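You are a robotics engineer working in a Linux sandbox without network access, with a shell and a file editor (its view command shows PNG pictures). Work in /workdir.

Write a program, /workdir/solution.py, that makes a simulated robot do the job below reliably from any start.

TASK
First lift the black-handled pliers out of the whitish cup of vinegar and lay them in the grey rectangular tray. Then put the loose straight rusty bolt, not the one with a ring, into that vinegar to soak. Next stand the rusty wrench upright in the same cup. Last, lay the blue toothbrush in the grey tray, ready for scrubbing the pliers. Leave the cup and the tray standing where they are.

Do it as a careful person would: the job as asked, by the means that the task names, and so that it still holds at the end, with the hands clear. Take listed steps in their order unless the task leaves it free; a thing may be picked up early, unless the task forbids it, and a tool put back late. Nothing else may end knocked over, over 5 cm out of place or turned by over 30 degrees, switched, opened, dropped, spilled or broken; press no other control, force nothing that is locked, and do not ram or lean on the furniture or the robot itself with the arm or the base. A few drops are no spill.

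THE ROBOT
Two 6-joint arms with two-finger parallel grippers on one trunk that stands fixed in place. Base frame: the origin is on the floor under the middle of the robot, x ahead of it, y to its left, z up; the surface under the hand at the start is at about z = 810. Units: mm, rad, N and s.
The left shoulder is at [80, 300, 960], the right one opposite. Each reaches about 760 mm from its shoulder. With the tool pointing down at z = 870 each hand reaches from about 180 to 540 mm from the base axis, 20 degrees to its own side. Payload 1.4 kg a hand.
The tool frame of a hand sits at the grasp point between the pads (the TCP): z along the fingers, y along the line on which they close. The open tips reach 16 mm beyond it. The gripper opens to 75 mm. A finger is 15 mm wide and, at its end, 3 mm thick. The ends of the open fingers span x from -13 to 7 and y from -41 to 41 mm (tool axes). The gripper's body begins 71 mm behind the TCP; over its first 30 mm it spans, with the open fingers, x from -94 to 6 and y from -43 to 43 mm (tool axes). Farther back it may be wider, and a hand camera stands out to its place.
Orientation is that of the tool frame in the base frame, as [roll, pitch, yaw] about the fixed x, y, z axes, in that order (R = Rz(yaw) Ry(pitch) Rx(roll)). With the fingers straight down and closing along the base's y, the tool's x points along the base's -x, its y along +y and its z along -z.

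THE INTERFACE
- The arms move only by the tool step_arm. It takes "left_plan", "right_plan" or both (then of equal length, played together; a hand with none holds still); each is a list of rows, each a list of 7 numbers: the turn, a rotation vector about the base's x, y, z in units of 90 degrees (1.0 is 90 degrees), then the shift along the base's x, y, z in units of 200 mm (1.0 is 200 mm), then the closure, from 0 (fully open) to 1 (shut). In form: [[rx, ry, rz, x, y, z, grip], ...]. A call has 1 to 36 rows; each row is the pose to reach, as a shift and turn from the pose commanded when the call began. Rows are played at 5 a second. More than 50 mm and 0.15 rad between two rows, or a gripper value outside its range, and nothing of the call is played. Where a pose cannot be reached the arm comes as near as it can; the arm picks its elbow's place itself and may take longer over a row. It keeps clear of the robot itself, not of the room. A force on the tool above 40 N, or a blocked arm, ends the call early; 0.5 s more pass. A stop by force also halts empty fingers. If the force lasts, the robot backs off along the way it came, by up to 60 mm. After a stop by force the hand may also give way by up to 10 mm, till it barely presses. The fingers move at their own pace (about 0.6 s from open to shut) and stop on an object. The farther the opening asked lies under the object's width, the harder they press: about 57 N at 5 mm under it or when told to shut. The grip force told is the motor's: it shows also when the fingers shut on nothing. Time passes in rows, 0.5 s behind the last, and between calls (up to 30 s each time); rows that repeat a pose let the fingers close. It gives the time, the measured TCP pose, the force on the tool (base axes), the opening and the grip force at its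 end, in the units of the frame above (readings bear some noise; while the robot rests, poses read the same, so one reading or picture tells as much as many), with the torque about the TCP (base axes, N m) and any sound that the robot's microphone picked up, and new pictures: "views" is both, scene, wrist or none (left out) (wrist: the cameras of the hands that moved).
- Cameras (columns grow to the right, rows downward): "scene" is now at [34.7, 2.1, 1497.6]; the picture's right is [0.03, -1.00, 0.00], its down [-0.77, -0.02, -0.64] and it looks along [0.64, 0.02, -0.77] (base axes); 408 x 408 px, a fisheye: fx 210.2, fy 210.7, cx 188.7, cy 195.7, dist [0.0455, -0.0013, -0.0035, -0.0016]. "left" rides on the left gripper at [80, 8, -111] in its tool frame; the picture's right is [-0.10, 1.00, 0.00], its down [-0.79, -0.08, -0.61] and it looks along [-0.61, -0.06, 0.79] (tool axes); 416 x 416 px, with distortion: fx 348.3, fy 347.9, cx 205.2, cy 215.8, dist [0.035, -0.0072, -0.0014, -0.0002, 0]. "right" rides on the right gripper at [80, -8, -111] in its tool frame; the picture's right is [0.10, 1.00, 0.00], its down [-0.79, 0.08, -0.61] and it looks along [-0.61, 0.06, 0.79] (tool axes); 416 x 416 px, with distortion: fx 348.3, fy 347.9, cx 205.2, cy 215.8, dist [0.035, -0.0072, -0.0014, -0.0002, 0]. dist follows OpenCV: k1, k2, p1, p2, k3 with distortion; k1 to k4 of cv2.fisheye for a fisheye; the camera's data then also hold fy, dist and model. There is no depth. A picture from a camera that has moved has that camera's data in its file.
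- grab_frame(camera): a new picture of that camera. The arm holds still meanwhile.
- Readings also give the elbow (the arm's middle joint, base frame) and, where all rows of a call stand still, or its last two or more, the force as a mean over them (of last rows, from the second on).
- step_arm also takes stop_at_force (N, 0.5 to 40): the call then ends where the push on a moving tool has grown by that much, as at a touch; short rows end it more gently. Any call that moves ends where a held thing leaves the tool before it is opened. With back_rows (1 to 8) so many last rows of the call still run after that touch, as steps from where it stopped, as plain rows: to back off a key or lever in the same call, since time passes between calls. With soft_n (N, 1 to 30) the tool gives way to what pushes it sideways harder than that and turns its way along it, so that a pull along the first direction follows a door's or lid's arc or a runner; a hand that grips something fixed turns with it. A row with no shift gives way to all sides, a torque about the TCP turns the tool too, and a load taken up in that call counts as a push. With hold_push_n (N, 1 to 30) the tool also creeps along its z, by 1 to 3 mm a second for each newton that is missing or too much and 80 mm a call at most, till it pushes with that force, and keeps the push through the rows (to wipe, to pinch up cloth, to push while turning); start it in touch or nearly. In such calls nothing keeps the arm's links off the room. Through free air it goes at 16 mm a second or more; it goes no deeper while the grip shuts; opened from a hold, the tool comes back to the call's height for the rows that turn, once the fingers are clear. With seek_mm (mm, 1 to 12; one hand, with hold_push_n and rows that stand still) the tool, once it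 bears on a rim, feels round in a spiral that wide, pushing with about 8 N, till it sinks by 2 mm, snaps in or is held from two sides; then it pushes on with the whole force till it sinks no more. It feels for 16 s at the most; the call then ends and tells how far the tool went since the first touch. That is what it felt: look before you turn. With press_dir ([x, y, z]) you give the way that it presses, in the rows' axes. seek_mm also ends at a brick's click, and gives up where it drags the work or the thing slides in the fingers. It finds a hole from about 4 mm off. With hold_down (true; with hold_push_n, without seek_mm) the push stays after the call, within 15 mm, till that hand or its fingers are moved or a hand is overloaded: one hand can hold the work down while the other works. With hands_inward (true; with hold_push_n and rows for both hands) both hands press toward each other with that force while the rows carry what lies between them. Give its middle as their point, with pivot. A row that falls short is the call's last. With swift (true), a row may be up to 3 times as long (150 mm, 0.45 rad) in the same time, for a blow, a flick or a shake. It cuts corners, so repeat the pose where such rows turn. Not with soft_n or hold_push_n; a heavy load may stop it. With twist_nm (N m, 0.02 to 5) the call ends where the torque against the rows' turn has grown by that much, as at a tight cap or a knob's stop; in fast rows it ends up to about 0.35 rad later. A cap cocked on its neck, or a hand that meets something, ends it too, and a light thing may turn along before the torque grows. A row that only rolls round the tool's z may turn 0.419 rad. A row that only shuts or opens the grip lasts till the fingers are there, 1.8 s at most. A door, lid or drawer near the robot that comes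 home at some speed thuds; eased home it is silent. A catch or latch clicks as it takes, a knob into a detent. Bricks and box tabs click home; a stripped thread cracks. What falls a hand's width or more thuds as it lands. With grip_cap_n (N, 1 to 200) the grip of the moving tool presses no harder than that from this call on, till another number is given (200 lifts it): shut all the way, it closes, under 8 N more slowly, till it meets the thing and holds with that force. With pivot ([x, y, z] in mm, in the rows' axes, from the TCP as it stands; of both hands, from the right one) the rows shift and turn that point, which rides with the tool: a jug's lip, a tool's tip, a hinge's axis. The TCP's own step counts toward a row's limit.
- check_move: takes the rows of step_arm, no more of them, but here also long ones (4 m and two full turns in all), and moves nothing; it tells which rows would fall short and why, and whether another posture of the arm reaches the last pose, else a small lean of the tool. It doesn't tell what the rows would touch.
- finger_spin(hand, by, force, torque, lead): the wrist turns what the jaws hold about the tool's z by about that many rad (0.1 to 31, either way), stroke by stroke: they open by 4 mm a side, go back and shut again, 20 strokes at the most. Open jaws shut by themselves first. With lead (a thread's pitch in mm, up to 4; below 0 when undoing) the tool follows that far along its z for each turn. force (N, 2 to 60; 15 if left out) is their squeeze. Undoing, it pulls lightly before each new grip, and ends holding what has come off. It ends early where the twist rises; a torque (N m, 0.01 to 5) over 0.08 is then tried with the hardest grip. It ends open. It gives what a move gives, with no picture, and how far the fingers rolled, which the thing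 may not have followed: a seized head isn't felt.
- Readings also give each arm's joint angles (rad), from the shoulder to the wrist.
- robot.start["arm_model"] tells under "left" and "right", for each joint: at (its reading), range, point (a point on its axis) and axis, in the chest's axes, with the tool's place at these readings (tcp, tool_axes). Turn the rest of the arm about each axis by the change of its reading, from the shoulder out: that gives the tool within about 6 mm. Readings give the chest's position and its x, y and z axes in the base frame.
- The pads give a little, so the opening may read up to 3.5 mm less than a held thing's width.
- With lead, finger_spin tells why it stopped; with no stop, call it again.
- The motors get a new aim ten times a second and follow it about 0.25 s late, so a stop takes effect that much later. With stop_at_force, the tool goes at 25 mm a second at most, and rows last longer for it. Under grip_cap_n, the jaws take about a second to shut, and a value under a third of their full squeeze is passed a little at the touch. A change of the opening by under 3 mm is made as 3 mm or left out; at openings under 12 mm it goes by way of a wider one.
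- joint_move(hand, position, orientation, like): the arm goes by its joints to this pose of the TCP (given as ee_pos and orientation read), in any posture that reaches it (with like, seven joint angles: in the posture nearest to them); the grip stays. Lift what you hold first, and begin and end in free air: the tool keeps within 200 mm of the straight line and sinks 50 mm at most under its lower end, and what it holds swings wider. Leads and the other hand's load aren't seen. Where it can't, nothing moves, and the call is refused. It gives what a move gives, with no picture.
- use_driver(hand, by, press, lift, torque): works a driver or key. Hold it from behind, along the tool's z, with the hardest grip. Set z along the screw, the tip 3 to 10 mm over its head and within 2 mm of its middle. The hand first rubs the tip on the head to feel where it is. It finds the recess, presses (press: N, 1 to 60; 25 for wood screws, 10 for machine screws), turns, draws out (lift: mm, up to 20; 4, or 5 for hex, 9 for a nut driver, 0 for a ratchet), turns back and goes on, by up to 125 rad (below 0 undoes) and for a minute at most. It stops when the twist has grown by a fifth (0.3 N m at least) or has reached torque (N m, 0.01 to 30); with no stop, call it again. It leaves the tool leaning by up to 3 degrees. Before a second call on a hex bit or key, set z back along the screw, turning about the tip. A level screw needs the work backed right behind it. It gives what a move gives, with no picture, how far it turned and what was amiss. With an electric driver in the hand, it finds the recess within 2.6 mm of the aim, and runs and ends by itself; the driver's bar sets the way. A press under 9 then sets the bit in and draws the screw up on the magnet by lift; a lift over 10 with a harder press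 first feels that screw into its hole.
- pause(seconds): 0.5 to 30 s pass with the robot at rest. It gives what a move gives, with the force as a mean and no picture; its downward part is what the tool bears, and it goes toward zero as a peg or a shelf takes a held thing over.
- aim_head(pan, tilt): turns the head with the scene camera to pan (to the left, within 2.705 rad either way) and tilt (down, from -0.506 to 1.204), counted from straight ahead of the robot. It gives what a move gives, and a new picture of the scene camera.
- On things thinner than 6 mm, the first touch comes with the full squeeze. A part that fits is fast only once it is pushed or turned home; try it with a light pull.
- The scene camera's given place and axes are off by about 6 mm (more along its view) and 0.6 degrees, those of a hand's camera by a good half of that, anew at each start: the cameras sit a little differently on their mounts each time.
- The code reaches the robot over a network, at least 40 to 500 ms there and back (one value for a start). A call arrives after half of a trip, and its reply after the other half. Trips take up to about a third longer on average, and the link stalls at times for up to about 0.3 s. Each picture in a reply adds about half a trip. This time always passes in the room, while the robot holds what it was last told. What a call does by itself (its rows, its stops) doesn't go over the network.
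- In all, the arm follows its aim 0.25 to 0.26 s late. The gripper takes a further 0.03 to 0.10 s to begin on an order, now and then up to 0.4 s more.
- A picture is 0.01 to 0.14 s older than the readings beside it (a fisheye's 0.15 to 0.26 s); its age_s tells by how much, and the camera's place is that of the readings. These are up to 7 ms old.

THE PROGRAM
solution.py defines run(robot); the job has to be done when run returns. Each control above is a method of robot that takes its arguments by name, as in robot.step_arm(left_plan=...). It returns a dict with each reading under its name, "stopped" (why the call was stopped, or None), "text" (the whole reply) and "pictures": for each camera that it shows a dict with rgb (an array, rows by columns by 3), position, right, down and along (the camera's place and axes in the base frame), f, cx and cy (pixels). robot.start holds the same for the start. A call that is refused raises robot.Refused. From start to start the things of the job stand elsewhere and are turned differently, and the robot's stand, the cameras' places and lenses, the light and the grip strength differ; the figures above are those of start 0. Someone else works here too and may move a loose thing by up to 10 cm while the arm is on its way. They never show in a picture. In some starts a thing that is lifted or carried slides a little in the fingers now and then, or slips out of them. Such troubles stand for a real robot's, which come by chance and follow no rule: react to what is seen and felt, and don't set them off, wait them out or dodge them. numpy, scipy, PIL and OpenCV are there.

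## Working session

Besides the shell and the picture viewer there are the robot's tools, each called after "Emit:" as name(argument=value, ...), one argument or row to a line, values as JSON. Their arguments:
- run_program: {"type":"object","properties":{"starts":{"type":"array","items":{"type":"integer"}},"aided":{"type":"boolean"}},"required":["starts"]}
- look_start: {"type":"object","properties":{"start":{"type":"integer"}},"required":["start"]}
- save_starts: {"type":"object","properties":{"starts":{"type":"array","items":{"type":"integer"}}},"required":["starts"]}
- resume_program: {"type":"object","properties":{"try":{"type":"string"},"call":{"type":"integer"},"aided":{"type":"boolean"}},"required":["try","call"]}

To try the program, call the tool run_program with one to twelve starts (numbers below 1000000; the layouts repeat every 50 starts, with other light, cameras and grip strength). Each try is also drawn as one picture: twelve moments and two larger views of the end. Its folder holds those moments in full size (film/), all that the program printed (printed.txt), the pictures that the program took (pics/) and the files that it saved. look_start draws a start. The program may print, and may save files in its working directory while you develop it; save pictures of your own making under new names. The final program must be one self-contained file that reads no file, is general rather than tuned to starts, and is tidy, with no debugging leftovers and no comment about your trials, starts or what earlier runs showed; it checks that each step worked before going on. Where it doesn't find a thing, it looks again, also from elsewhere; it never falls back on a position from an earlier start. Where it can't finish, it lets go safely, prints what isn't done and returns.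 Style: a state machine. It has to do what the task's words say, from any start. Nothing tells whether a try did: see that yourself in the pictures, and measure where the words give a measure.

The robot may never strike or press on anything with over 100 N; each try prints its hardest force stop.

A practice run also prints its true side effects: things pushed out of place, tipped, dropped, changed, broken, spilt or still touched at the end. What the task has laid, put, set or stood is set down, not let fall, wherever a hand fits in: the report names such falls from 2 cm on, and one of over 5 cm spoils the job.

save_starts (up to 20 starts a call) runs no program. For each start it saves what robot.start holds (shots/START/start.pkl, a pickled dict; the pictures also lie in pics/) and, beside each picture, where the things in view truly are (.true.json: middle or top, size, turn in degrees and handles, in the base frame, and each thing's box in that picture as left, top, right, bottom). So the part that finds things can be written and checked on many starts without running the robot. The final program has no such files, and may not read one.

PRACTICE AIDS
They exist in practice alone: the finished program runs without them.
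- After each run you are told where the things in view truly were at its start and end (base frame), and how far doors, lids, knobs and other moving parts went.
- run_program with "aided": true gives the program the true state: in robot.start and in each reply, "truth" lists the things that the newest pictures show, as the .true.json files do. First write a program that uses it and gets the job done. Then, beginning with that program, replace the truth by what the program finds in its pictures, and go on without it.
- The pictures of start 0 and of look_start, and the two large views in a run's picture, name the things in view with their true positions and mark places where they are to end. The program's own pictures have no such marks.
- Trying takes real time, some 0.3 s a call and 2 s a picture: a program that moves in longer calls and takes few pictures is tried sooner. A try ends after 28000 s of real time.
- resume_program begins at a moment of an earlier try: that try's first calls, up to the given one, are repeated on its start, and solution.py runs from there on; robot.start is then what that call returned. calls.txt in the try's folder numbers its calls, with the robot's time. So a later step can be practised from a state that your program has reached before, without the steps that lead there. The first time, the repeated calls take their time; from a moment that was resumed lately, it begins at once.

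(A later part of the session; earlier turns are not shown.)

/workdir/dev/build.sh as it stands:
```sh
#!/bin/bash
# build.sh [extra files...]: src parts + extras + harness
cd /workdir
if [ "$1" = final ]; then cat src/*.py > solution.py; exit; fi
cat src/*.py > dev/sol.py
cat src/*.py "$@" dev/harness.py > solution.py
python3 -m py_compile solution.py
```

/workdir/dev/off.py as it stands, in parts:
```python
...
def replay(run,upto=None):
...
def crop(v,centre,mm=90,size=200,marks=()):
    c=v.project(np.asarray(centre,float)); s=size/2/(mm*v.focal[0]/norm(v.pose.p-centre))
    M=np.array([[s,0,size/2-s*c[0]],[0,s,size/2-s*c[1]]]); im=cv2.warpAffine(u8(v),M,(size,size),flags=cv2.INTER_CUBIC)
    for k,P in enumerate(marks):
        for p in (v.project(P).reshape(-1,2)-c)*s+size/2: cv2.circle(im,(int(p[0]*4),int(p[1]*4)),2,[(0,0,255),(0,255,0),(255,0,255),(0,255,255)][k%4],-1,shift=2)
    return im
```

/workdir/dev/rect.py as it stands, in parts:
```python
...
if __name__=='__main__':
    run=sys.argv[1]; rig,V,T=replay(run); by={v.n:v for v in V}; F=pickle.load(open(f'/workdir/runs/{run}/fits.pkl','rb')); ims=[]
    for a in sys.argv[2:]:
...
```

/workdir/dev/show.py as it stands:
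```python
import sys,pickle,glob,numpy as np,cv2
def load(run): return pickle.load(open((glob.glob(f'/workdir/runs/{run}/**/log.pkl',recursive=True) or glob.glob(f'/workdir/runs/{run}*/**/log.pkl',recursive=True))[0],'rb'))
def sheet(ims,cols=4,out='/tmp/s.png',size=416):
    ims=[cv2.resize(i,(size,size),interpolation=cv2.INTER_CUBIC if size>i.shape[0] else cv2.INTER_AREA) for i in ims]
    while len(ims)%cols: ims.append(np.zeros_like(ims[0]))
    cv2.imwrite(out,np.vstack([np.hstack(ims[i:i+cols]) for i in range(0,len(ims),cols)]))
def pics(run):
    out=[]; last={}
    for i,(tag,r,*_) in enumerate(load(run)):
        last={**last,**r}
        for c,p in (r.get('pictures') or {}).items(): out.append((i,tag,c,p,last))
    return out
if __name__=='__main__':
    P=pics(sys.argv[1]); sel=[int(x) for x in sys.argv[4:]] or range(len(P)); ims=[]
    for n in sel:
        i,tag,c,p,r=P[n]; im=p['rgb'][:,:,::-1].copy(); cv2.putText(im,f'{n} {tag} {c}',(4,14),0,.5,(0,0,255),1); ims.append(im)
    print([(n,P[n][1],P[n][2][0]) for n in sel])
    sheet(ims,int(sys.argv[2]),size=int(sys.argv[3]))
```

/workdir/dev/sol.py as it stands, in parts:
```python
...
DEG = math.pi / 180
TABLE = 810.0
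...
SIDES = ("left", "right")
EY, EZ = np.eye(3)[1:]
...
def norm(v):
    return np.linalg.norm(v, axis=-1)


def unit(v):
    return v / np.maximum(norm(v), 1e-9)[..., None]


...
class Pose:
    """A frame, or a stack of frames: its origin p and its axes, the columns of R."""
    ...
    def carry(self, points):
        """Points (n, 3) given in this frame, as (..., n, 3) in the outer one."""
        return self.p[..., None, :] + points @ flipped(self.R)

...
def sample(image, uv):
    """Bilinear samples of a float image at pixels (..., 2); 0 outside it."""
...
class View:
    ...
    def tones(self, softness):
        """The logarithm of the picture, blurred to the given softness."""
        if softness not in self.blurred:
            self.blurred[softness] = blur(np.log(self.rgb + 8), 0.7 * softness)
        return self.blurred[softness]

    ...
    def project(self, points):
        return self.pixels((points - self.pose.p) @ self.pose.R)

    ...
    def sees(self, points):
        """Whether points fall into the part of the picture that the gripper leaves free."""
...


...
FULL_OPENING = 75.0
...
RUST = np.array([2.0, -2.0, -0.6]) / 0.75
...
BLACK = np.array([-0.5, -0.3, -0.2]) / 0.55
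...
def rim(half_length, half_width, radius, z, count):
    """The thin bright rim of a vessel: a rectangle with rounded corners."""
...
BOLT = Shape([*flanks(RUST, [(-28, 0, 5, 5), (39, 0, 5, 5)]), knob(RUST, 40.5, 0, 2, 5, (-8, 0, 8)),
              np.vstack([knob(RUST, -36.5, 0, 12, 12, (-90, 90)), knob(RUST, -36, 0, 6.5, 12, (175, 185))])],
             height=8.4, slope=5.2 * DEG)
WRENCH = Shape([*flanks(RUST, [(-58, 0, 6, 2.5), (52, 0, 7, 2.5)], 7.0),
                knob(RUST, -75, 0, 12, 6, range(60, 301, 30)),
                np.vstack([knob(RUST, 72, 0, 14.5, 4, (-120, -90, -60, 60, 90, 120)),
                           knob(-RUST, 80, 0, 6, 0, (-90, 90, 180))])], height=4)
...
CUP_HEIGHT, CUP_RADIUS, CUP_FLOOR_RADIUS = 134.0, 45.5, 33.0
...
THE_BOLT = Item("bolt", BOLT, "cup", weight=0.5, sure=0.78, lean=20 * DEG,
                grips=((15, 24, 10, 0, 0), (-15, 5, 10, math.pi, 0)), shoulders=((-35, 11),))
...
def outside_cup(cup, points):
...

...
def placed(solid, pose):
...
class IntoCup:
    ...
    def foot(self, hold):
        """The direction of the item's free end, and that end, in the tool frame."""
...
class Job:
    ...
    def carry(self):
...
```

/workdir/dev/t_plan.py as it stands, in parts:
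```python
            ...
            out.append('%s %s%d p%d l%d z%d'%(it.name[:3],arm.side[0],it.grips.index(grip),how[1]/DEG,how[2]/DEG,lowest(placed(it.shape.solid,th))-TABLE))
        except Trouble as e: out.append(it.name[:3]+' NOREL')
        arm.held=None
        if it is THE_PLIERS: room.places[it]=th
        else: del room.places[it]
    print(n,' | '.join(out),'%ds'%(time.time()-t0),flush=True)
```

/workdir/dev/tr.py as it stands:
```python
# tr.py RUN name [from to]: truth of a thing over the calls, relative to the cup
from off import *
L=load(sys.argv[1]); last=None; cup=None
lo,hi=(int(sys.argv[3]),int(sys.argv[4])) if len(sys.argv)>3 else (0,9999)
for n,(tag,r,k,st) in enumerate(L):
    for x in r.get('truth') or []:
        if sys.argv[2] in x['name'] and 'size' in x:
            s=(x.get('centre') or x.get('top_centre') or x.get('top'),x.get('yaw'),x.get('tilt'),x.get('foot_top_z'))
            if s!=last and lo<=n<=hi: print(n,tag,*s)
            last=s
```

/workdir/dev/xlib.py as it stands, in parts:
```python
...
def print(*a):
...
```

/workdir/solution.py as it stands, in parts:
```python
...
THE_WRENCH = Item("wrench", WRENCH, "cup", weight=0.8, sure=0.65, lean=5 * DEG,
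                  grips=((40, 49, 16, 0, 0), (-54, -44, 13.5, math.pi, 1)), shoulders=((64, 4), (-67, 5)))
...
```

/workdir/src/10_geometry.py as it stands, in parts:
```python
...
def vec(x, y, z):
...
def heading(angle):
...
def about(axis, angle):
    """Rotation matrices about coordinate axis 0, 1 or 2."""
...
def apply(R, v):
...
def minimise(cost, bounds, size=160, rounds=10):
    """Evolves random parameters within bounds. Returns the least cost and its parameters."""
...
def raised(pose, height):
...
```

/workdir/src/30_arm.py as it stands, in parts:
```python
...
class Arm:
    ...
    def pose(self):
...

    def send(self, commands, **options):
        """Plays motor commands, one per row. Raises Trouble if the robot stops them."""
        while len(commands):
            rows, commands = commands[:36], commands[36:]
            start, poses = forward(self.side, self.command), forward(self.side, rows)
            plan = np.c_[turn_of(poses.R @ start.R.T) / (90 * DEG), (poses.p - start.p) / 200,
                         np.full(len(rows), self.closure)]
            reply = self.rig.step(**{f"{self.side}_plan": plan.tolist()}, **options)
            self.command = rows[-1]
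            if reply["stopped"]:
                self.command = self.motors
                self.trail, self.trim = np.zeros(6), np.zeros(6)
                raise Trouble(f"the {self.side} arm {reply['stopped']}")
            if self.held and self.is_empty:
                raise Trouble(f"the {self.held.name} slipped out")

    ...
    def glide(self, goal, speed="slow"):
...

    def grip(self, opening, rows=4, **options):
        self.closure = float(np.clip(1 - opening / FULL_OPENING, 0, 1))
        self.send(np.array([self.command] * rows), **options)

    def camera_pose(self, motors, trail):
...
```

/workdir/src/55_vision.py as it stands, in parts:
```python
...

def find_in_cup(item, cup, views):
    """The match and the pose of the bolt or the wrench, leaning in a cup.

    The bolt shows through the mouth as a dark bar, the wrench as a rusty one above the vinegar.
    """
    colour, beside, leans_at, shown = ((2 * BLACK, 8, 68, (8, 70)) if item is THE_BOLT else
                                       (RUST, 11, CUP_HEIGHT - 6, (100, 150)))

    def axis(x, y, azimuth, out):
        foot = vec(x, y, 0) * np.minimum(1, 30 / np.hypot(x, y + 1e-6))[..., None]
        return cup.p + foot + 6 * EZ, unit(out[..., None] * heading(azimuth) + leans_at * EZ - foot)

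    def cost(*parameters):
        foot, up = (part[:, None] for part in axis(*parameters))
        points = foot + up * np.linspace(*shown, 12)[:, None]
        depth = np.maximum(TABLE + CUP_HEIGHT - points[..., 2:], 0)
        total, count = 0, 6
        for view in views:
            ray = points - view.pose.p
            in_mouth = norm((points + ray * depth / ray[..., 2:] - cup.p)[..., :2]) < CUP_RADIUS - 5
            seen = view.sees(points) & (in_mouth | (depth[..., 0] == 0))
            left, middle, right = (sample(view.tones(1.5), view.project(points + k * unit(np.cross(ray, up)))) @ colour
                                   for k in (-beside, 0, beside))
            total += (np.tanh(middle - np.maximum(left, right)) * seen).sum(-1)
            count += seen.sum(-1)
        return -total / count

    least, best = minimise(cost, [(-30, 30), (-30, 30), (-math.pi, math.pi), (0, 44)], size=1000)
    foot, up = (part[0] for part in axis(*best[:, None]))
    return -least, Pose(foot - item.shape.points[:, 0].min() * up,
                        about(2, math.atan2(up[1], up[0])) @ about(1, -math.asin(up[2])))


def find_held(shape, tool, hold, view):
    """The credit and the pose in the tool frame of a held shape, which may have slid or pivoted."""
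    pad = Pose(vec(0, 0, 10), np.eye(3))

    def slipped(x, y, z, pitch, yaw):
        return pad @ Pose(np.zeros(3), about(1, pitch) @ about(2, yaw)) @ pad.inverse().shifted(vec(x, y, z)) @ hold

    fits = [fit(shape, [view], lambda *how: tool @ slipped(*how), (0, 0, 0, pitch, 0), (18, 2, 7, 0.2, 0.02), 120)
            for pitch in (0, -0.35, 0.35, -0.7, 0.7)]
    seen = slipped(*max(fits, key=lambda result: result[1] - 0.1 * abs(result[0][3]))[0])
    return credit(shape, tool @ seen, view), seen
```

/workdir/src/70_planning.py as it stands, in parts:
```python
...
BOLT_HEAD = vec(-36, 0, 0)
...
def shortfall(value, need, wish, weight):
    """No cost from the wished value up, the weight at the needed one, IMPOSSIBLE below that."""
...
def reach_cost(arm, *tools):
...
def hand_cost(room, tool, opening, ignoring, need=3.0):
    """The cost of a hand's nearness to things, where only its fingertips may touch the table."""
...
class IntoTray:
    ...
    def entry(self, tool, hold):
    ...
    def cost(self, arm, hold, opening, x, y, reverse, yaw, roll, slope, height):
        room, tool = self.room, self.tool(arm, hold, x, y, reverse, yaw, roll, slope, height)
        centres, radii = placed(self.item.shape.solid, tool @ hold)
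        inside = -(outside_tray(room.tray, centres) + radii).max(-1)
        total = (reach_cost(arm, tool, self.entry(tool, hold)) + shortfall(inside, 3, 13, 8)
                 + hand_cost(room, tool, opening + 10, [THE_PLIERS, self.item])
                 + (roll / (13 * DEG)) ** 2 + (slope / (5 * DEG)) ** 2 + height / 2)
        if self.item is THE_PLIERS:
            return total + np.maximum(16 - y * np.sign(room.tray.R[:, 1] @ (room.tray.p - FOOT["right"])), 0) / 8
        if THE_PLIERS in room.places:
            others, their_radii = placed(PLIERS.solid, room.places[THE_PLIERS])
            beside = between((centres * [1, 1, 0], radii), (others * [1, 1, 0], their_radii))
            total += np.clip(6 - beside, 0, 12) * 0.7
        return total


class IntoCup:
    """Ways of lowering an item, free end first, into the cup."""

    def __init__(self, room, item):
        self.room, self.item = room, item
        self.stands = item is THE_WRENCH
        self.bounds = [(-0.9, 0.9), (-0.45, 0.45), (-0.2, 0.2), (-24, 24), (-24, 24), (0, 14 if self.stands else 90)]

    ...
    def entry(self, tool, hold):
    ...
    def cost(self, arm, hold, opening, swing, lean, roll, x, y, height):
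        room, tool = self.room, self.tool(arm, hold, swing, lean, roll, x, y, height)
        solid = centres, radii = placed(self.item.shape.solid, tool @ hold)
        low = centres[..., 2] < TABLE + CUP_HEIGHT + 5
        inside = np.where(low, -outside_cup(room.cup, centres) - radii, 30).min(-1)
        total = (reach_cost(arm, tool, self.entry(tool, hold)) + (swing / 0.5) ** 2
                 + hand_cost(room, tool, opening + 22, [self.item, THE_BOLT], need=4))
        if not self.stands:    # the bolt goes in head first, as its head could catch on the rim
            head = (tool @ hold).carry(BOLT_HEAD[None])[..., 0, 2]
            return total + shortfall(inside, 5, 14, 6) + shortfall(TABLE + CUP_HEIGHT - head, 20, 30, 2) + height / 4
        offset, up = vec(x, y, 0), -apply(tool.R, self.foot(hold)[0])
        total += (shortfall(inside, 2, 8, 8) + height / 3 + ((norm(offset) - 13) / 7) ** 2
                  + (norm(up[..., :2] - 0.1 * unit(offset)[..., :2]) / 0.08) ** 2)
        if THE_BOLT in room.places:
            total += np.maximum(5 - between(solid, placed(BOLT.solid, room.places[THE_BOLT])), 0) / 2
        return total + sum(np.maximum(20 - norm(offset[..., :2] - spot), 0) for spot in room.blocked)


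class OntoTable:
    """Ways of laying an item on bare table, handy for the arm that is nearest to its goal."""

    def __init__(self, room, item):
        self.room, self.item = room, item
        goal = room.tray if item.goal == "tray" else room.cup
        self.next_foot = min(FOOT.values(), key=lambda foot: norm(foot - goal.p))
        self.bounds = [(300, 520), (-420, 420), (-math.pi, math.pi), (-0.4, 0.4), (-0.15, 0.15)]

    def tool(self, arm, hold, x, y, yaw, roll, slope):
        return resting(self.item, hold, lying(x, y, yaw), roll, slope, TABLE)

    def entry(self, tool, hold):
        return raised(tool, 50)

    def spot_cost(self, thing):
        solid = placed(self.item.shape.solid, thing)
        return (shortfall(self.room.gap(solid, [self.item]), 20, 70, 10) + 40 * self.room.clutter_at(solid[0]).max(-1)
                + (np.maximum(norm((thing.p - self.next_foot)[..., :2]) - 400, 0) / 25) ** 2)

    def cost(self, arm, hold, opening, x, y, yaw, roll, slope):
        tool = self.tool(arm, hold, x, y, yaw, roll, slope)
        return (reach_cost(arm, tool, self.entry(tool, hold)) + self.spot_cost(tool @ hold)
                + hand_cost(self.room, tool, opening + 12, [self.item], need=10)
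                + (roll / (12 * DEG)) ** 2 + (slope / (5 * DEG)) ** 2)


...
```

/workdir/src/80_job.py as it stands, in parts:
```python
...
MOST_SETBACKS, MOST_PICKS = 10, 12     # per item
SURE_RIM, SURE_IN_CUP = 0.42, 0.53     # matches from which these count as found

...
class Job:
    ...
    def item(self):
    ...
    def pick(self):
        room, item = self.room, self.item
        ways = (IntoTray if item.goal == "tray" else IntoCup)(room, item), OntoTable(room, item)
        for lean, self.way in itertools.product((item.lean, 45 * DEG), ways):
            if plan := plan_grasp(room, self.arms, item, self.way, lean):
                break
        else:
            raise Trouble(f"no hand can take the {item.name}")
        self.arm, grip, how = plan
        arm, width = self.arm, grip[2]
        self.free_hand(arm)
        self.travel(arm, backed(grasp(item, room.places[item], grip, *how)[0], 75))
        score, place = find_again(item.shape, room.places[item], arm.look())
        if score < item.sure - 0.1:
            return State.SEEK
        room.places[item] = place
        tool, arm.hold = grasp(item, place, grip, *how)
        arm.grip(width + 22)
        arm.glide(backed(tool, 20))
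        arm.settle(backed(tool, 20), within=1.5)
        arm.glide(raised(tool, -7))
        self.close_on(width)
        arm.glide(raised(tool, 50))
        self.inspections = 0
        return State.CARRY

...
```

```bash
cd /workdir/dev && cat > wr.py <<'E'
# wr.py RUNPREFIX...: planned and true stance of the wrench
from off import *
for pre in sys.argv[1:]:
  for d in sorted(glob.glob(f'/workdir/runs/{pre}_start*')):
    L=load(os.path.basename(d)); T={}; out=None
    for n,(tag,r,k,st) in enumerate(L):
        if tag=='release' and out is None and st and L[n-1][3] and any(L[n-1][3][s]['held']=='wrench' for s in SIDES):
            s0=L[n-1][3]; side=[s for s in SIDES if s0[s]['held']=='wrench'][0]
            cup=Pose(*s0['room']['cup'])
            if norm((Pose(*s0['room']['target']).p-cup.p)[:2])<70:
                tool=Pose(*s0['room']['target']); th=tool@Pose(*s0[side]['hold']); up=th.R[:,0]*np.sign(th.R[2,0]); foot=th.p-88*up
                nn=unit(tool.R[:,2]*[1,1,0]); B=np.array([nn,np.cross(EZ,nn)]); w=T['old wrench']; c=np.array(T['fish print cup']['centre'])
                out='%s end %s foot %s z%.0f lean %s | true mid %s (plan %s) z%.0f'%(side[0],'ring' if th.R[2,0]>0 else 'open',B@(foot-cup.p),foot[2]-TABLE,B@up/DEG,B@(np.array(w['centre'])-c),B@(th.p-cup.p),w['foot_top_z'][0]-810)
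        for x in r.get('truth') or []: T[x['name']]=x
    if out:
        w=T['old wrench']; c=np.array(T['fish print cup']['centre'])
        print(os.path.basename(d),out,'-> mid',B@(np.array(w['centre'])-c),'tilt',w['tilt'],'z',w['centre'][2])
E
sed -i '1a import os' wr.py; OMP_NUM_THREADS=1 python - <<'E'
import sys,numpy as np; np.set_printoptions(precision=0,suppress=True); sys.argv=['x','015','016']; exec(open('wr.py').read().replace('for pre in','np.set_printoptions(precision=0,suppress=True)\nfor pre in'))
E
OMP_NUM_THREADS=1 python - <<'E'
from off import *
L=load('016_start7')
for n in (117,118,130,131,132,148,149,161,162,163):
    r=L[n][1]; print(n,L[n][0],r['left_ee_pos'],r['left_opening'],r['left_grasp_force'],r['left_contact_force'],r.get('sound') )
L=load('016_start4')
for n in (91,92,93,94):
    r=L[n][1]; print(n,L[n][0],r['left_ee_pos'],r['left_opening'],r['left_grasp_force'],r['left_contact_force'],r['left_joint angles'],np.round(L[n][3]['left']['command'],3))
E
```

```text
015_start17 l end ring foot [ -4. -12.] z2 lean [-2. -8.] | true mid [ -5. -29.] (plan [ -7. -25.]) z9 -> mid [ -1. -29.] tilt 90 z 899.0
015_start2 l end open foot [-13.   0.] z2 lean [-2.  0.] | true mid [-19.   1.] (plan [-16.   1.]) z9 -> mid [-14. -22.] tilt 88 z 896.0
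015_start3 l end open foot [14. -3.] z1 lean [4. 1.] | true mid [19. -4.] (plan [20. -2.]) z3 -> mid [ 30. -10.] tilt 79 z 899.0
015_start4 l end ring foot [ -3. -16.] z11 lean [ 3. -7.] | true mid [  3. -23.] (plan [  3. -27.]) z7 -> mid [ 2. -0.] tilt 91 z 900.0
015_start8 l end ring foot [-1. 15.] z11 lean [4. 7.] | true mid [ 3. 27.] (plan [ 4. 25.]) z6 -> mid [ 3. 31.] tilt 90 z 899.0
015_start9 l end open foot [-15.   3.] z2 lean [-4.  1.] | true mid [-25.   2.] (plan [-21.   5.]) z9 -> mid [-33.  -3.] tilt 100 z 899.0
016_start10 l end ring foot [3. 9.] z11 lean [3. 0.] | true mid [ 5. 10.] (plan [ 8. 10.]) z11 -> mid [ 9. -5.] tilt 90 z 893.0
016_start17 l end ring foot [4. 0.] z11 lean [7. 1.] | true mid [7. 1.] (plan [15.  1.]) z9 -> mid [12.  2.] tilt 62 z 892.0
016_start3 l end ring foot [14.  8.] z6 lean [ 3. -2.] | true mid [18.  9.] (plan [18.  5.]) z2 -> mid [17. -8.] tilt 85 z 894.0
016_start4 l end ring foot [15. -2.] z3 lean [4. 0.] | true mid [7. 0.] (plan [22. -1.]) z9 -> mid [13.  2.] tilt 62 z 892.0
016_start6 l end open foot [-12.  -2.] z9 lean [-4. -1.] | true mid [-23.  -7.] (plan [-18.  -4.]) z5 -> mid [-34. -10.] tilt 99 z 899.0
016_start7 l end open foot [-11.   3.] z4 lean [-4.  1.] | true mid [-21.   6.] (plan [-18.   4.]) z8 -> mid [  8. -13.] tilt 65 z 892.0
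117 pick [449.3, 56.8, 827.6] 12.9 53.7 [-0.8, -0.1, 4.8] None
118 pick [454.4, 61.9, 878.5] 0.0 41.4 [-0.5, 0.0, -2.4] None
130 pick [452.4, 51.7, 827.8] 12.9 54.0 [-0.3, -0.1, 4.0] None
131 pick [456.7, 55.5, 874.0] 12.9 53.8 [0.1, -0.2, -2.3] None
132 carry [456.8, 52.7, 913.5] 0.0 41.3 [-1.1, 0.3, -0.8] None
148 pick [461.2, 44.9, 828.1] 12.9 53.7 [1.1, 0.8, 4.8] None
149 pick [463.3, 46.1, 881.2] 0.0 41.9 [-2.8, 2.0, -0.9] None
161 pick [462.2, 36.9, 828.5] 12.9 53.9 [2.9, -1.7, 6.5] None
162 pick [465.4, 39.9, 876.1] 12.9 54.2 [-4.3, 3.7, -1.7] None
163 carry [559.8, 102.5, 1109.6] 12.9 53.3 [-1.9, -1.2, 2.6] None
91 pick [435.2, 117.2, 844.2] 31.5 0.0 [-3.7, 1.2, 1.4] [0.223, 0.824, 0.0, 1.325, 1.077, 1.18, 0.892] [-0.2  0.8  1.2  1.3  0.4 -0.8]
92 pick [443.3, 111.2, 830.7] 31.6 0.2 [-0.8, 1.3, 5.0] [0.232, 0.834, 0.0, 1.356, 0.981, 1.18, 0.906] [-0.2  0.8  1.3  1.1  0.4 -0.9]
93 pick [446.5, 110.5, 831.5] 8.2 56.8 [3.5, -0.4, 0.9] [0.23, 0.827, 0.0, 1.361, 0.962, 1.176, 0.909] [-0.2  0.9  1.4  1.   0.4 -0.9]
94 recover [446.5, 110.5, 831.4] 8.2 56.7 [1.1, -0.6, -0.5] [0.23, 0.827, 0.0, 1.361, 0.962, 1.176, 0.909] [-0.2  0.8  1.4  1.   0.4 -0.9]
```

```bash
cd /workdir/dev && OMP_NUM_THREADS=1 python tr.py 016_start4 wrench | tail -9; grep -A13 "^PICK wrench" ../runs/016_start4/dbg.txt | cut -c1-130;  OMP_NUM_THREADS=1 python tr.py 016_start4 "coach bolt" | tail -5;  OMP_NUM_THREADS=1 python tr.py 016_start17 wrench | tail -8; grep -A19 "^PICK wrench" ../runs/016_start17/dbg.txt | cut -c1-130 | tail -9
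```

```text
149 carry [632.0, 141.0, 1049.0] -69.0 87 [962.0, 1137.0]
150 inspect [632.0, 142.0, 1049.0] -67.0 87 [962.0, 1137.0]
152 lower [630.0, 146.0, 999.0] -62.0 86 [912.0, 1087.0]
153 lower [630.0, 146.0, 955.0] -65.0 86 [868.0, 1042.0]
154 lower [624.0, 154.0, 909.0] -53.0 74 [824.0, 994.0]
155 lower [624.0, 155.0, 903.0] -54.0 72 [819.0, 988.0]
156 lower [624.0, 154.0, 903.0] -54.0 72 [819.0, 988.0]
157 release [624.0, 157.0, 900.0] -54.0 71 [816.0, 984.0]
158 release [629.0, 151.0, 892.0] -58.0 62 [812.0, 971.0]
PICK wrench call 134 pic 30 t=313
   grasp IntoCup ('left', 0, array([ 44.3, -15.2,  -0.2]))
   #25 again WRENCH 0.75 [399.  305.3 814. ] yaw -81 moved [-0.1  2.6  0. ] 1.7
   settle [-2.9  0.9 -2.2] -> [-0.3 -1.  -0.4] 3
   closed to 16.9
CARRY wrench call 145 pic 31 t=338
   settle [-5.4  1.3 -1. ] -> [ 0.7 -1.2  1.4] 4
INSPECT wrench call 150 pic 31 t=348
   #26 held WRENCH 0.59 [ 620.6  143.1 1052.9] yaw -49 slid [-3.9 -1.6 -2.4] pitch 1 chg 5
   #27 again CUP 0.84 [608.4 161.4 810. ] yaw -11 moved [-2.1  1.4  0. ] -16.4
LOWER wrench call 152 pic 32 t=354
   settle [1.  2.1 8.5] -> [1.9 0.7 1.9] 2
RELEASE wrench call 157 pic 32 t=362
SEEK wrench call 160 pic 32 t=369
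154 lower [625.0, 157.0, 851.0] -16.0 60 [807.0, 895.0]
155 lower [625.0, 164.0, 852.0] 7.0 59 [809.0, 895.0]
156 lower [625.0, 164.0, 852.0] 8.0 59 [809.0, 895.0]
157 release [622.0, 170.0, 852.0] 27.0 63 [808.0, 897.0]
158 release [626.0, 157.0, 852.0] -3.0 60 [808.0, 896.0]
118 inspect [740.0, 139.0, 1052.0] 163.0 101 [966.0, 1139.0]
119 carry [734.0, 161.0, 1044.0] -17.0 83 [957.0, 1131.0]
121 lower [736.0, 162.0, 991.0] -16.0 82 [905.0, 1078.0]
122 lower [736.0, 161.0, 947.0] -15.0 83 [860.0, 1034.0]
123 lower [730.0, 160.0, 909.0] -11.0 76 [824.0, 995.0]
124 lower [730.0, 160.0, 904.0] -11.0 75 [819.0, 989.0]
125 release [728.0, 160.0, 902.0] -11.0 75 [817.0, 987.0]
126 release [736.0, 160.0, 892.0] -22.0 62 [812.0, 971.0]
   settle [-1.3  1.   0.7] -> [-1.3  1.   0.7] 0
INSPECT wrench call 120 pic 30 t=346
   #26 held WRENCH 0.73 [ 717.2  155.5 1047.2] yaw 2 slid [ 0.8 -2.2 -2. ] pitch 2 chg 6
   #27 again CUP 0.86 [706.2 157.2 810. ] yaw 27 moved [-0.2 -1.1  0. ] 20.8
LOWER wrench call 121 pic 31 t=346
   settle [ 0.1 -0.5  5.3] -> [ 0.4 -0.6  0.1] 1
RELEASE wrench call 125 pic 31 t=354
SEEK wrench call 128 pic 31 t=361
   #28 incup WRENCH 0.76 [713.3 157.2 881.4] yaw -15 tilt 29
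```

```bash
cd /workdir/dev && cat > bo.py <<'E'
# bo.py RUNPREFIX: estimated and true bolt in the cup
from off import *
import os
np.set_printoptions(precision=0,suppress=True)
for pre in sys.argv[1:]:
  for d in sorted(glob.glob(f'/workdir/runs/{pre}_start*')):
    L=load(os.path.basename(d)); F=pickle.load(open(d+'/fits.pkl','rb')); T={}
    f=[x for x in F if x[0]=='incup' and x[1]=='BOLT']
    if not f: continue
    f=f[-1]
    for n,(tag,r,k,st) in enumerate(L[:max(f[4])+1]):
        for x in r.get('truth') or []: T[x['name']]=x
        if st and st['left']['held']=='bolt' or st and st['right']['held']=='bolt':
            side='left' if st['left']['held']=='bolt' else 'right'
            if st['room']['target'] and tag=='lower': rel=Pose(*st['room']['target'])@Pose(*st[side]['hold'])
    cup=Pose(*L[n][3]['room']['cup']); p=Pose(*f[3]); b=T['coach bolt']
    print(os.path.basename(d),'%.2f'%f[2],'est',p.p-cup.p,'yaw %.0f'%(p.yaw/DEG),'| true',np.array(b['centre'])-T['fish print cup']['centre']+[0,0,67],b['yaw'],b['tilt'],'| released at',rel.p-cup.p,'yaw %.0f lean %.0f'%(rel.yaw/DEG,np.arccos(rel.R[2,0])/DEG))
E
OMP_NUM_THREADS=1 python bo.py 016
```

```text
016_start10 0.66 est [ 21. -10.  42.] yaw -57 | true [14. -3. 44.] -22.0 71 | released at [ 11.  -2. 110.] yaw -21 lean 18
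016_start17 0.68 est [21.  9. 40.] yaw 82 | true [ 6.  3. 41.] 36.0 60 | released at [-13. -10. 138.] yaw 30 lean 4
016_start3 0.65 est [-4. -5. 40.] yaw 143 | true [10. -5. 43.] -23.0 66 | released at [ 7. -2. 89.] yaw -18 lean 26
016_start4 0.63 est [ 5.  4. 39.] yaw -19 | true [ 6. -2. 41.] -17.0 60 | released at [ 7. -0. 94.] yaw -16 lean 26
016_start6 0.65 est [ 15. -11.  42.] yaw -35 | true [ 6. -5. 42.] -30.0 60 | released at [ 10.  -4. 112.] yaw -18 lean 26
016_start7 0.68 est [14. -4. 42.] yaw -109 | true [10. -5. 43.] -25.0 64 | released at [ 6. -3. 87.] yaw -18 lean 26
```

```bash
cd /workdir/dev && cat > sheet_fit.py <<'E'
# sheet_fit.py kind NAME half size RUN...: overlays of the last fit of that kind in each run
from off import *
kind,name,half,size=sys.argv[1],sys.argv[2],float(sys.argv[3]),int(sys.argv[4]); ims=[]
for run in sys.argv[5:]:
    rig,V,T=replay(run); by={v.n:v for v in V}
    F=[f for f in pickle.load(open(f'/workdir/runs/{run}/fits.pkl','rb')) if f[0]==kind and f[1]==name]
    _,_,score,(p,R),ns=F[-1]; P=Pose(p,R).carry(getattr(sol,name).points)
    for n in ns[:2]:
        im=crop(by[n],P.mean(0)+[0,0,25],half,size,[P]); cv2.putText(im,f'{run} {score:.2f}',(3,12),0,.45,(0,0,255),1); ims.append(im)
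sheet(ims,4,size=size)
E
OMP_NUM_THREADS=1 python sheet_fit.py incup BOLT 62 250 016_start3 016_start7 016_start17 016_start10 016_start4 016_start6
```

```text
(no output)
```

View /tmp/s.png

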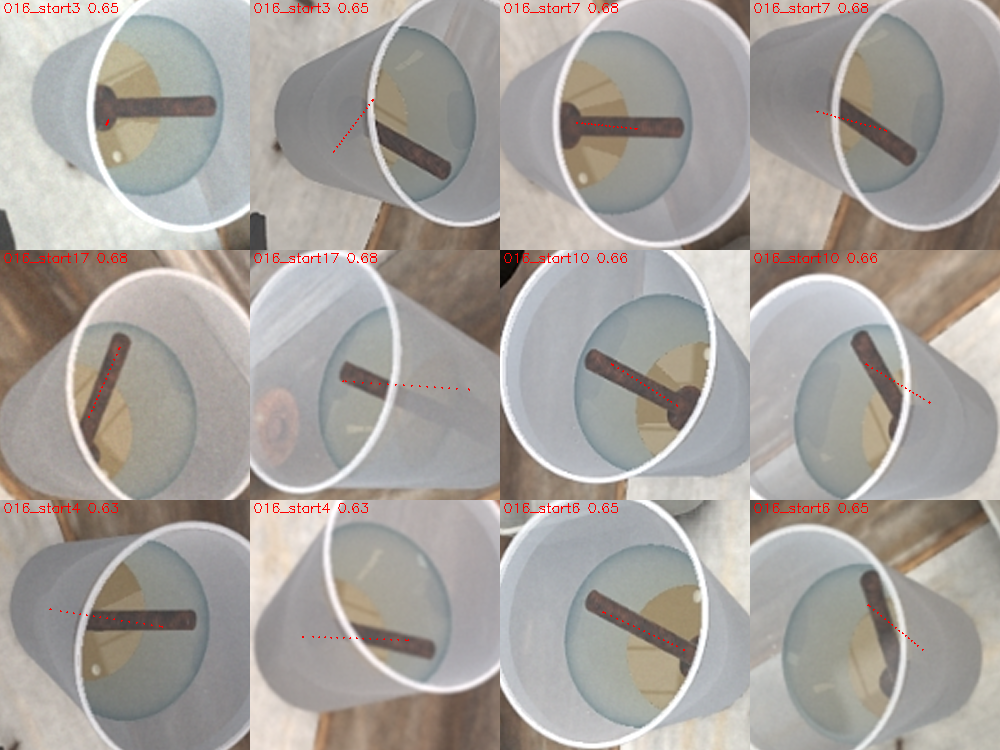

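```bash
cd /workdir && cat > dev/ed.py <<'E'
def sub(f,a,b):
    f='/workdir/src/'+f if not f.startswith('/') else f
    s=open(f).read(); assert s.count(a)==1,(f,a,s.count(a)); open(f,'w').write(s.replace(a,b))
def between(f,a,b,new):
    f='/workdir/src/'+f; s=open(f).read(); i=s.index(a); j=s.index(b,i) if b else len(s); open(f,'w').write(s[:i]+new+s[j:])
E
cd dev && python - <<'E'
from ed import *
between('55_vision.py','def find_in_cup','def find_held','''def find_in_cup(item, cup, views):
    """The match and the pose of the bolt or the wrench, leaning in a cup.

    The bolt shows through the mouth as a dark bar, the wrench as a rusty one above the vinegar.
    """
    colour, beside, leans_at, shown = ((2 * BLACK, 8, 68, (16, 80)) if item is THE_BOLT else
                                       (RUST, 11, CUP_HEIGHT - 6, (100, 150)))

    def axis(x, y, azimuth, out):
        foot = vec(x, y, 0) * np.minimum(1, 30 / np.hypot(x, y + 1e-6))[..., None]
        return cup.p + foot + 6 * EZ, unit(out[..., None] * heading(azimuth) + leans_at * EZ - foot)

    def evidence(*parameters):
        """The summed match of the bar's points, and how many of them the views show."""
        foot, up = (part[:, None] for part in axis(*parameters))
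        points = foot + up * np.linspace(*shown, 12)[:, None]
        depth = np.maximum(TABLE + CUP_HEIGHT - points[..., 2:], 0)
        total = count = 0
        for view in views:
            ray = points - view.pose.p
            in_mouth = norm((points + ray * depth / ray[..., 2:] - cup.p)[..., :2]) < CUP_RADIUS - 5
            seen = view.sees(points) & (in_mouth | (depth[..., 0] == 0))
            across = unit(np.cross(ray, up))
            left, middle, right = (sample(view.tones(1.5), view.project(points + k * across)) @ colour
                                   for k in (-beside, 0, beside))
            total += (np.tanh(middle - np.maximum(left, right)) * seen).sum(-1)
            count += seen.sum(-1)
        return total, count

    bounds = [(-30, 30), (-30, 30), (-math.pi, math.pi), (0, 44)]
    best = minimise(lambda *parameters: -evidence(*parameters)[0], bounds, size=1500)[1][:, None]
    (total,), (count,) = evidence(*best)
    (foot,), (up,) = axis(*best)
    axes = about(2, math.atan2(up[1], up[0])) @ about(1, -math.asin(up[2]))
    return total / (count + 6), Pose(foot - item.shape.points[:, 0].min() * up, axes)


''')
between('70_planning.py','''        solid = centres, radii = placed(self.item.shape.solid, tool @ hold)
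        low''','class OntoTable','''        centres, radii = placed(self.item.shape.solid, tool @ hold)
        inside, depth = -outside_cup(room.cup, centres) - radii, TABLE + CUP_HEIGHT - centres[..., 2]
        total = (reach_cost(arm, tool, self.entry(tool, hold)) + (swing / 0.6) ** 2
                 + hand_cost(room, tool, opening + 22, [self.item, THE_BOLT], need=4))
        if not self.stands:    # the bolt goes in head first, as its head could catch on the rim
            head = (tool @ hold).carry(BOLT_HEAD[None])[..., 0, 2]
            return (total + shortfall(np.where(depth > -5, inside, 30).min(-1), 5, 14, 6)
                    + shortfall(TABLE + CUP_HEIGHT - head, 20, 30, 2) + height / 4)
        # The wrench stays most upright when it leans on the nearest part of the rim.
        offset, up = vec(x, y, 0), -apply(tool.R, self.foot(hold)[0])
        at_foot, at_rim = (np.where(part, inside, 30).min(-1) for part in (depth > 90, np.abs(depth) < 8))
        total += (shortfall(at_foot, 1.5, 6, 6) + ((at_rim - 1.5) / 3) ** 2 + height / 3
                  + (norm(up[..., :2] - 0.17 * unit(offset)[..., :2]) / 0.05) ** 2)
        if THE_BOLT in room.places:
            others, their_radii = placed(BOLT.solid, room.places[THE_BOLT])
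            lower = centres * [1, 1, 0] + 100 * EZ * (depth < 90)[..., None]
            total += np.clip(5 - between((lower, radii), (others * [1, 1, 0], their_radii)), 0, 16)
        return total + sum(np.maximum(20 - norm(offset[..., :2] - spot), 0) for spot in room.blocked)


''')
sub('70_planning.py','(-0.9, 0.9), (-0.45, 0.45), (-0.2, 0.2), (-24, 24)','(-0.9, 0.9), (-0.45, 0.45), (-0.25, 0.25), (-24, 24)')
sub('30_arm.py','''    def grip(self, opening, rows=4, **options):
        self.closure = float(np.clip(1 - opening / FULL_OPENING, 0, 1))
        self.send(np.array([self.command] * rows), **options)
''','''    def grip(self, opening, rows=4):
        """Moves the fingers, with a second call if pressing on something ends the first."""
        self.closure = float(np.clip(1 - opening / FULL_OPENING, 0, 1))
        with suppress(Trouble):
            return self.send(np.array([self.command] * rows))
        self.send(np.array([self.command] * rows))
''')
sub('30_arm.py','def send(self, commands, **options):','def send(self, commands):')
sub('30_arm.py','plan.tolist()}, **options)','plan.tolist()})')
sub('80_job.py','''        arm.glide(raised(tool, -7))
''','''        with suppress(Trouble):    # the fingertips are meant to meet the table
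            arm.glide(raised(tool, -6))
''')
E
head -24 ../src/10_geometry.py; grep -n -A22 "^def minimise" ../src/10_geometry.py
```

```text
import itertools
import math
from dataclasses import dataclass
from enum import Enum, auto

import cv2
import numpy as np
from scipy.ndimage import maximum_filter
from scipy.optimize import least_squares
from scipy.spatial.distance import cdist
from scipy.spatial.transform import Rotation

# ---------------------------------------------------------------- geometry
# Lengths are mm and angles rad. Most functions take stacks of arguments.

DEG = math.pi / 180
TABLE = 810.0
TABLE_LOW, TABLE_HIGH = np.array([280.0, -600.0]), np.array([850.0, 560.0])   # the part within reach
SIDES = ("left", "right")
EY, EZ = np.eye(3)[1:]
RANDOM = np.random.default_rng(0)


class Trouble(Exception):
81:def minimise(cost, bounds, size=160, rounds=10):
82-    """Evolves random parameters within bounds. Returns the least cost and its parameters."""
83-    low, high = np.array(bounds, float).T
84-    trials = RANDOM.uniform(low, high, (4 * size, len(low)))
85-    costs = cost(*trials.T)
86-    for _ in range(rounds):
87-        best = np.argsort(costs)[:size // 8]
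88-        a, b, c = trials[RANDOM.choice(best, (3, size))]
89-        new = np.clip(a + 0.6 * (b - c) + RANDOM.normal(0, 0.015, a.shape) * (high - low), low, high)
90-        trials, costs = np.vstack([trials[best], new]), np.r_[costs[best], cost(*new.T)]
91-    return costs.min(), trials[costs.argmin()]
92-
93-
94-@dataclass
95-class Pose:
96-    """A frame, or a stack of frames: its origin p and its axes, the columns of R."""
97-    p: np.ndarray
98-    R: np.ndarray
99-
100-    def __post_init__(self):
101-        shape = np.broadcast_shapes(np.shape(self.p)[:-1], self.R.shape[:-2])
102-        self.p = np.broadcast_to(np.asarray(self.p, float), shape + (3,))
103-        self.R = np.broadcast_to(self.R, shape + (3, 3))
```

```bash
cd /workdir && sed -i 's/^import math$/import math\nfrom contextlib import suppress/' src/10_geometry.py && dev/build.sh && cd dev && cat x_neg.py | head -20; grep -l "_neg\|empty cup\|NEG" ../runs/*/solution.py | head; cat > t_incup.py <<'E'
from off import *
import os
np.set_printoptions(precision=0,suppress=True)
for pre in sys.argv[1:]:
  for d in sorted(glob.glob(f'/workdir/runs/{pre}*')):
    run=os.path.basename(d); L=load(run); F=[f for f in pickle.load(open(d+'/fits.pkl','rb')) if f[0]=='incup']
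    rig,V,_=replay(run); by={v.n:v for v in V}; done=set()
    for kind,name,score,_,ns in F:
        if ns[0] in done: continue
        done.add(ns[0]); T={}
        for tag,r,k,st in L[:max(ns)+1]:
            for x in r.get('truth') or []: T[x['name']]=x
        cup=Pose(*st['room']['cup']); views=[by[n] for n in ns]; c=np.array(T['fish print cup']['centre'])-[0,0,67]
        s={i.name:find_in_cup(i,cup,views) for i in (THE_BOLT,THE_WRENCH)}
        sc,p=s[name.lower()]; b=T['coach bolt' if name=='BOLT' else 'old wrench']
        print(run[:3],run[9:],name[0],'old %.2f new b %.2f w %.2f'%(score,s['bolt'][0],s['wrench'][0]),p.p-cup.p,'yaw %.0f lean %.0f'%(p.yaw/DEG,np.arccos(p.R[2,0])/DEG),'| true',np.array(b['centre'])-c,b['yaw'],b['tilt'])
E
OMP_NUM_THREADS=1 python t_incup.py 016 015_start4 015_start17
```

```text
_pick0=Job.pick
def _pick1(self):
    if self.item is THE_BOLT and self.picks==1:
        views=[]
        for arm in self.arms:
            self.park(self.rig.other(arm)); views.append(self.observe(arm, self.room.cup.carry(box_points((-40, -40, 0), (40, 40, 170), 60))))
        dbg('   NEG'); find_in_cup(BOLT,self.room.cup,views)
    return _pick0(self)
Job.pick=_pick1
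../runs/014_start13/solution.py
../runs/014_start17/solution.py
../runs/014_start2/solution.py
../runs/014_start3/solution.py
../runs/014_start4/solution.py
../runs/014_start5/solution.py
../runs/014_start8/solution.py
../runs/014_start9/solution.py
016 10 B old 0.66 new b 0.68 w 0.30 [21. -7. 41.] yaw -25 lean 15 | true [14. -3. 44.] -22.0 71
016 10 W old 0.78 new b 0.65 w 0.78 [ 4.  2. 75.] yaw -57 lean 24 | true [ 8. -6. 83.] -58.0 90
016 17 B old 0.68 new b 0.69 w 0.28 [17.  7. 39.] yaw 61 lean 24 | true [ 6.  3. 41.] 36.0 60
016 17 W old 0.76 new b 0.65 w 0.76 [ 7. -0. 71.] yaw -15 lean 29 | true [12.  0. 82.] -22.0 62
016 3 B old 0.65 new b 0.67 w 0.29 [16. -4. 41.] yaw -24 lean 14 | true [10. -5. 43.] -23.0 66
016 3 W old 0.73 new b 0.53 w 0.73 [10. -3. 74.] yaw -60 lean 24 | true [18. -6. 84.] -74.0 85
016 4 B old 0.63 new b 0.66 w 0.28 [ 8.  4. 39.] yaw -16 lean 25 | true [ 6. -2. 41.] -17.0 60
016 4 W old 0.77 new b 0.65 w 0.77 [ 5. -3. 74.] yaw -66 lean 24 | true [10. -8. 82.] -58.0 62
016 6 B old 0.65 new b 0.59 w 0.31 [-3.  6. 40.] yaw -148 lean 19 | true [ 6. -5. 42.] -30.0 60
016 6 W old 0.71 new b 0.63 w 0.70 [-23.   3.  79.] yaw 174 lean 14 | true [-35.   1.  89.] -28.0 99
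016 7 B old 0.68 new b 0.70 w 0.31 [14. -4. 42.] yaw -53 lean 8 | true [10. -5. 43.] -25.0 64
016 7 W old 0.77 new b 0.69 w 0.77 [  8. -17.  79.] yaw -104 lean 15 | true [  3. -15.  82.] 125.0 65
015 4 B old 0.65 new b 0.68 w 0.29 [10. -3. 42.] yaw -26 lean 10 | true [ 9. -3. 42.] -23.0 63
015 4 W old 0.36 new b 0.63 w 0.75 [  5. -16.  80.] yaw 95 lean 10 | true [ 2. -1. 90.] 79.0 91
015 17 B old 0.35 new b 0.43 w 0.55 [34. -3. 42.] yaw 27 lean 8 | true [ 34.  -2. 100.] 136.0 82
015 17 W old 0.67 new b 0.65 w 0.63 [22. -0. 81.] yaw -164 lean 7 | true [ -8. -28.  89.] -113.0 90
```

```bash
cd /workdir/dev && python - <<'E'
from ed import *
sub('55_vision.py','''    colour, beside, leans_at, shown = ((2 * BLACK, 8, 68, (16, 80)) if item is THE_BOLT else
                                       (RUST, 11, CUP_HEIGHT - 6, (100, 150)))

    def axis(x, y, azimuth, out):
        foot = vec(x, y, 0) * np.minimum(1, 30 / np.hypot(x, y + 1e-6))[..., None]
        return cup.p + foot + 6 * EZ, unit(out[..., None] * heading(azimuth) + leans_at * EZ - foot)
''','''    if item is THE_BOLT:
        colour, beside, leans_at, shown, ranges = 2 * BLACK, 8, 72, (16, 80), [(-22, -2), (-8, 8), (24, 38)]
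    else:
        colour, beside, leans_at, shown, ranges = RUST, 11, 128, (100, 150), [(-28, 28), (-20, 20), (0, 44)]

    def axis(azimuth, foot_out, foot_aside, top_out):
        foot = apply(about(2, azimuth), vec(foot_out, foot_aside, 0))
        return cup.p + foot + 6 * EZ, unit(top_out[..., None] * heading(azimuth) + leans_at * EZ - foot)
''')
sub('55_vision.py','''    bounds = [(-30, 30), (-30, 30), (-math.pi, math.pi), (0, 44)]
    best = minimise(lambda *parameters: -evidence(*parameters)[0], bounds, size=1500)[1][:, None]''','''    best = minimise(lambda *how: -evidence(*how)[0], [(-math.pi, math.pi), *ranges], size=1000)[1][:, None]''')
E
./build.sh; OMP_NUM_THREADS=1 python t_incup.py 016 015_start17 014 2>&1 | grep -v " W old" | cut -c1-120 | tail -26
```

```text
016 10 B old 0.66 new b 0.61 w 0.30 [14. -5. 38.] yaw -26 lean 27 | true [14. -3. 44.] -22.0 71
016 17 B old 0.68 new b 0.67 w 0.28 [15.  6. 38.] yaw 49 lean 29 | true [ 6.  3. 41.] 36.0 60
016 3 B old 0.65 new b 0.63 w 0.29 [12. -2. 39.] yaw -21 lean 24 | true [10. -5. 43.] -23.0 66
016 4 B old 0.63 new b 0.66 w 0.28 [ 8.  4. 39.] yaw -18 lean 24 | true [ 6. -2. 41.] -17.0 60
016 6 B old 0.65 new b 0.67 w 0.30 [10. -7. 40.] yaw -34 lean 23 | true [ 6. -5. 42.] -30.0 60
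016 7 B old 0.68 new b 0.63 w 0.30 [16. -3. 38.] yaw -26 lean 29 | true [10. -5. 43.] -25.0 64
015 17 B old 0.35 new b 0.29 w 0.54 [14. -5. 37.] yaw 9 lean 30 | true [ 34.  -2. 100.] 136.0 82
014 13 B old 0.20 new b 0.29 w 0.20 [-7.  1. 39.] yaw 168 lean 24 | true [-246. -197.   12.] -125.0 0
014 13 B old 0.34 new b 0.59 w 0.30 [ 4. -1. 36.] yaw 16 lean 34 | true [ 4.  0. 31.] -167.0 135
014 17 B old 0.21 new b 0.31 w 0.31 [ 3. -2. 37.] yaw -133 lean 31 | true [-157. -165.   12.] 93.0 0
014 17 B old 0.38 new b 0.62 w 0.26 [12.  0. 39.] yaw 36 lean 26 | true [ 6. -2. 39.] 19.0 68
Traceback (most recent call last):
  File "/workdir/dev/t_incup.py", line 6, in <module>
    run=os.path.basename(d); L=load(run); F=[f for f in pickle.load(open(d+'/fits.pkl','rb')) if f[0]=='incup']
                               ~~~~^^^^^
  File "/workdir/dev/show.py", line 2, in load
    def load(run): return pickle.load(open((glob.glob(f'/workdir/runs/{run}/**/log.pkl',recursive=True) or glob.glob(f'/
                                           ~~~~~~~~~~~~~~~~~~~~~~~~~~~~~~~~~~~~~~~~~~~~~~~~~~~~~~~~~~~~~~~~~~~~~~~~~~~~~
IndexError: list index out of range
```

```bash
cd /workdir/dev && sed -i 's/SURE_RIM, SURE_IN_CUP = 0.42, 0.53 /SURE_RIM, SURE_IN_CUP = 0.42, 0.5  /' ../src/80_job.py && ./build.sh && python - <<'E'
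from ed import *
f='/workdir/dev/t_plan.py'
sub(f,"""        else: del room.places[it]
""","""        elif it is THE_BOLT: room.places[it]=Pose(room.cup.p+10*heading(th.yaw)+41*EZ,about(2,th.yaw)@about(1,-63*DEG))
        else: del room.places[it]
""")
sub(f,"""        except Trouble as e: out.append(it.name[:3]+' NOREL')""","""            if it is THE_WRENCH:
                up=th.R[:,0]*np.sign(th.R[2,0]); foot=th.p-88*up-room.cup.p; c,r=placed(WRENCH.solid,th); lo=c[:,2]<TABLE+44
                gb=99
                if THE_BOLT in room.places: o,q=placed(BOLT.solid,room.places[THE_BOLT]); gb=sol.between((c[lo]*[1,1,0],r[lo]),(o*[1,1,0],q))
                out.append('foot %.0f lean %.0f rim %.0f bolt %.0f'%(norm(foot[:2]),np.arccos(up[2])/DEG,(-outside_cup(room.cup,c)-r)[abs(c[:,2]-944)<8].min(),gb))
        except Trouble as e: out.append(it.name[:3]+' NOREL')""")
E
(OMP_NUM_THREADS=1 python t_plan.py 0 > /tmp/p0.txt 2>&1 & OMP_NUM_THREADS=1 python t_plan.py 1 > /tmp/p1.txt 2>&1; wait); cat /tmp/p0.txt /tmp/p1.txt | sort -n | sed 's/ H.*| wre/ wre/; s/| too.*//' | paste - - 
```

```text
0 wre l0 p-13 l0 z0 | foot 16 lean 9 rim -1 bolt -1 	1 wre l0 p15 l2 z12 | foot 5 lean 19 rim -7 bolt 99 
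2 wre l1 p2 l-3 z17 | foot 19 lean 9 rim 2 bolt 7 	3 wre l0 p10 l4 z12 | foot 16 lean 10 rim -2 bolt 0 
4 wre l0 p-13 l0 z-1 | foot 15 lean 9 rim 0 bolt -1 	5 wre l1 p13 l2 z17 | foot 11 lean 12 rim 2 bolt 99 
6 wre l1 p3 l0 z16 | foot 19 lean 9 rim 2 bolt 4 	7 wre l1 p6 l0 z17 | foot 21 lean 9 rim 1 bolt 5 
8 wre l0 p15 l5 z12 | foot 15 lean 16 rim -7 bolt -4 	9 wre l1 p-1 l0 z12 | foot 12 lean 12 rim 0 bolt 99 
10 wre l0 p-12 l0 z-1 | foot 16 lean 9 rim -1 bolt -1 	11 wre l1 p0 l0 z11 | foot 12 lean 11 rim 0 bolt 99 
12 wre l1 p2 l0 z17 | foot 20 lean 9 rim 1 bolt 5 	13 wre r1 p1 l1 z17 | foot 19 lean 10 rim 0 bolt 7 
14 wre l1 p-5 l-2 z17 | foot 17 lean 9 rim 1 bolt 5 	15 wre l1 p-3 l0 z17 | foot 21 lean 9 rim 1 bolt 6 
16 wre l1 p-6 l0 z17 | foot 20 lean 9 rim 1 bolt 5 	17 wre l0 p6 l0 z12 | foot 21 lean 8 rim 3 bolt 5 
18 wre l1 p9 l0 z17 | foot 19 lean 9 rim 0 bolt 3 	19 wre l0 p-5 l0 z12 | foot 20 lean 9 rim 1 bolt 6 
20 wre l1 p4 l-2 z17 | foot 18 lean 9 rim 2 bolt 5 	21 wre l0 p4 l0 z12 | foot 13 lean 10 rim 1 bolt 99 
22 wre r0 p-6 l0 z-1 | foot 16 lean 9 rim -1 bolt 0 	23 wre l1 p3 l0 z17 | foot 19 lean 9 rim 1 bolt 7 
24 wre l1 p4 l0 z17 | foot 19 lean 9 rim 1 bolt 4 	25 wre l1 p0 l0 z17 | foot 19 lean 9 rim 1 bolt 5 
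26 wre l1 p-2 l1 z17 | foot 20 lean 9 rim 0 bolt 5 	27 wre l0 p-29 l3 z-1 | foot 15 lean 9 rim -1 bolt -1 
28 wre l1 p-14 l0 z17 | foot 21 lean 9 rim 1 bolt 5 	29 wre l1 p3 l1 z17 | foot 19 lean 9 rim 1 bolt 5 
30 wre l0 p-2 l0 z7 | foot 17 lean 9 rim -1 bolt 1 	31 wre l1 p2 l0 z17 | foot 19 lean 9 rim 2 bolt 7 
32 wre l1 p12 l5 z17 | foot 18 lean 10 rim -1 bolt 4 	33 wre l1 p0 l0 z17 | foot 18 lean 9 rim 2 bolt 7 
34 wre l1 p-3 l4 z17 | foot 19 lean 9 rim 0 bolt 5 	
```

```bash
cd /workdir/dev && python - <<'E'
from ed import *
sub('70_planning.py','''        total += (shortfall(at_foot, 1.5, 6, 6) + ((at_rim - 1.5) / 3) ** 2 + height / 3
                  + (norm(up[..., :2] - 0.17 * unit(offset)[..., :2]) / 0.05) ** 2)''','''        total += (shortfall(at_foot, 1.5, 6, 6) + shortfall(at_rim, -2, 1, 2) + ((at_rim - 1.5) / 3) ** 2
                  + (norm(up[..., :2] - 0.17 * unit(offset)[..., :2]) / 0.05) ** 2 + height / 2)''')
E
./build.sh
```

```text
(no output)
```

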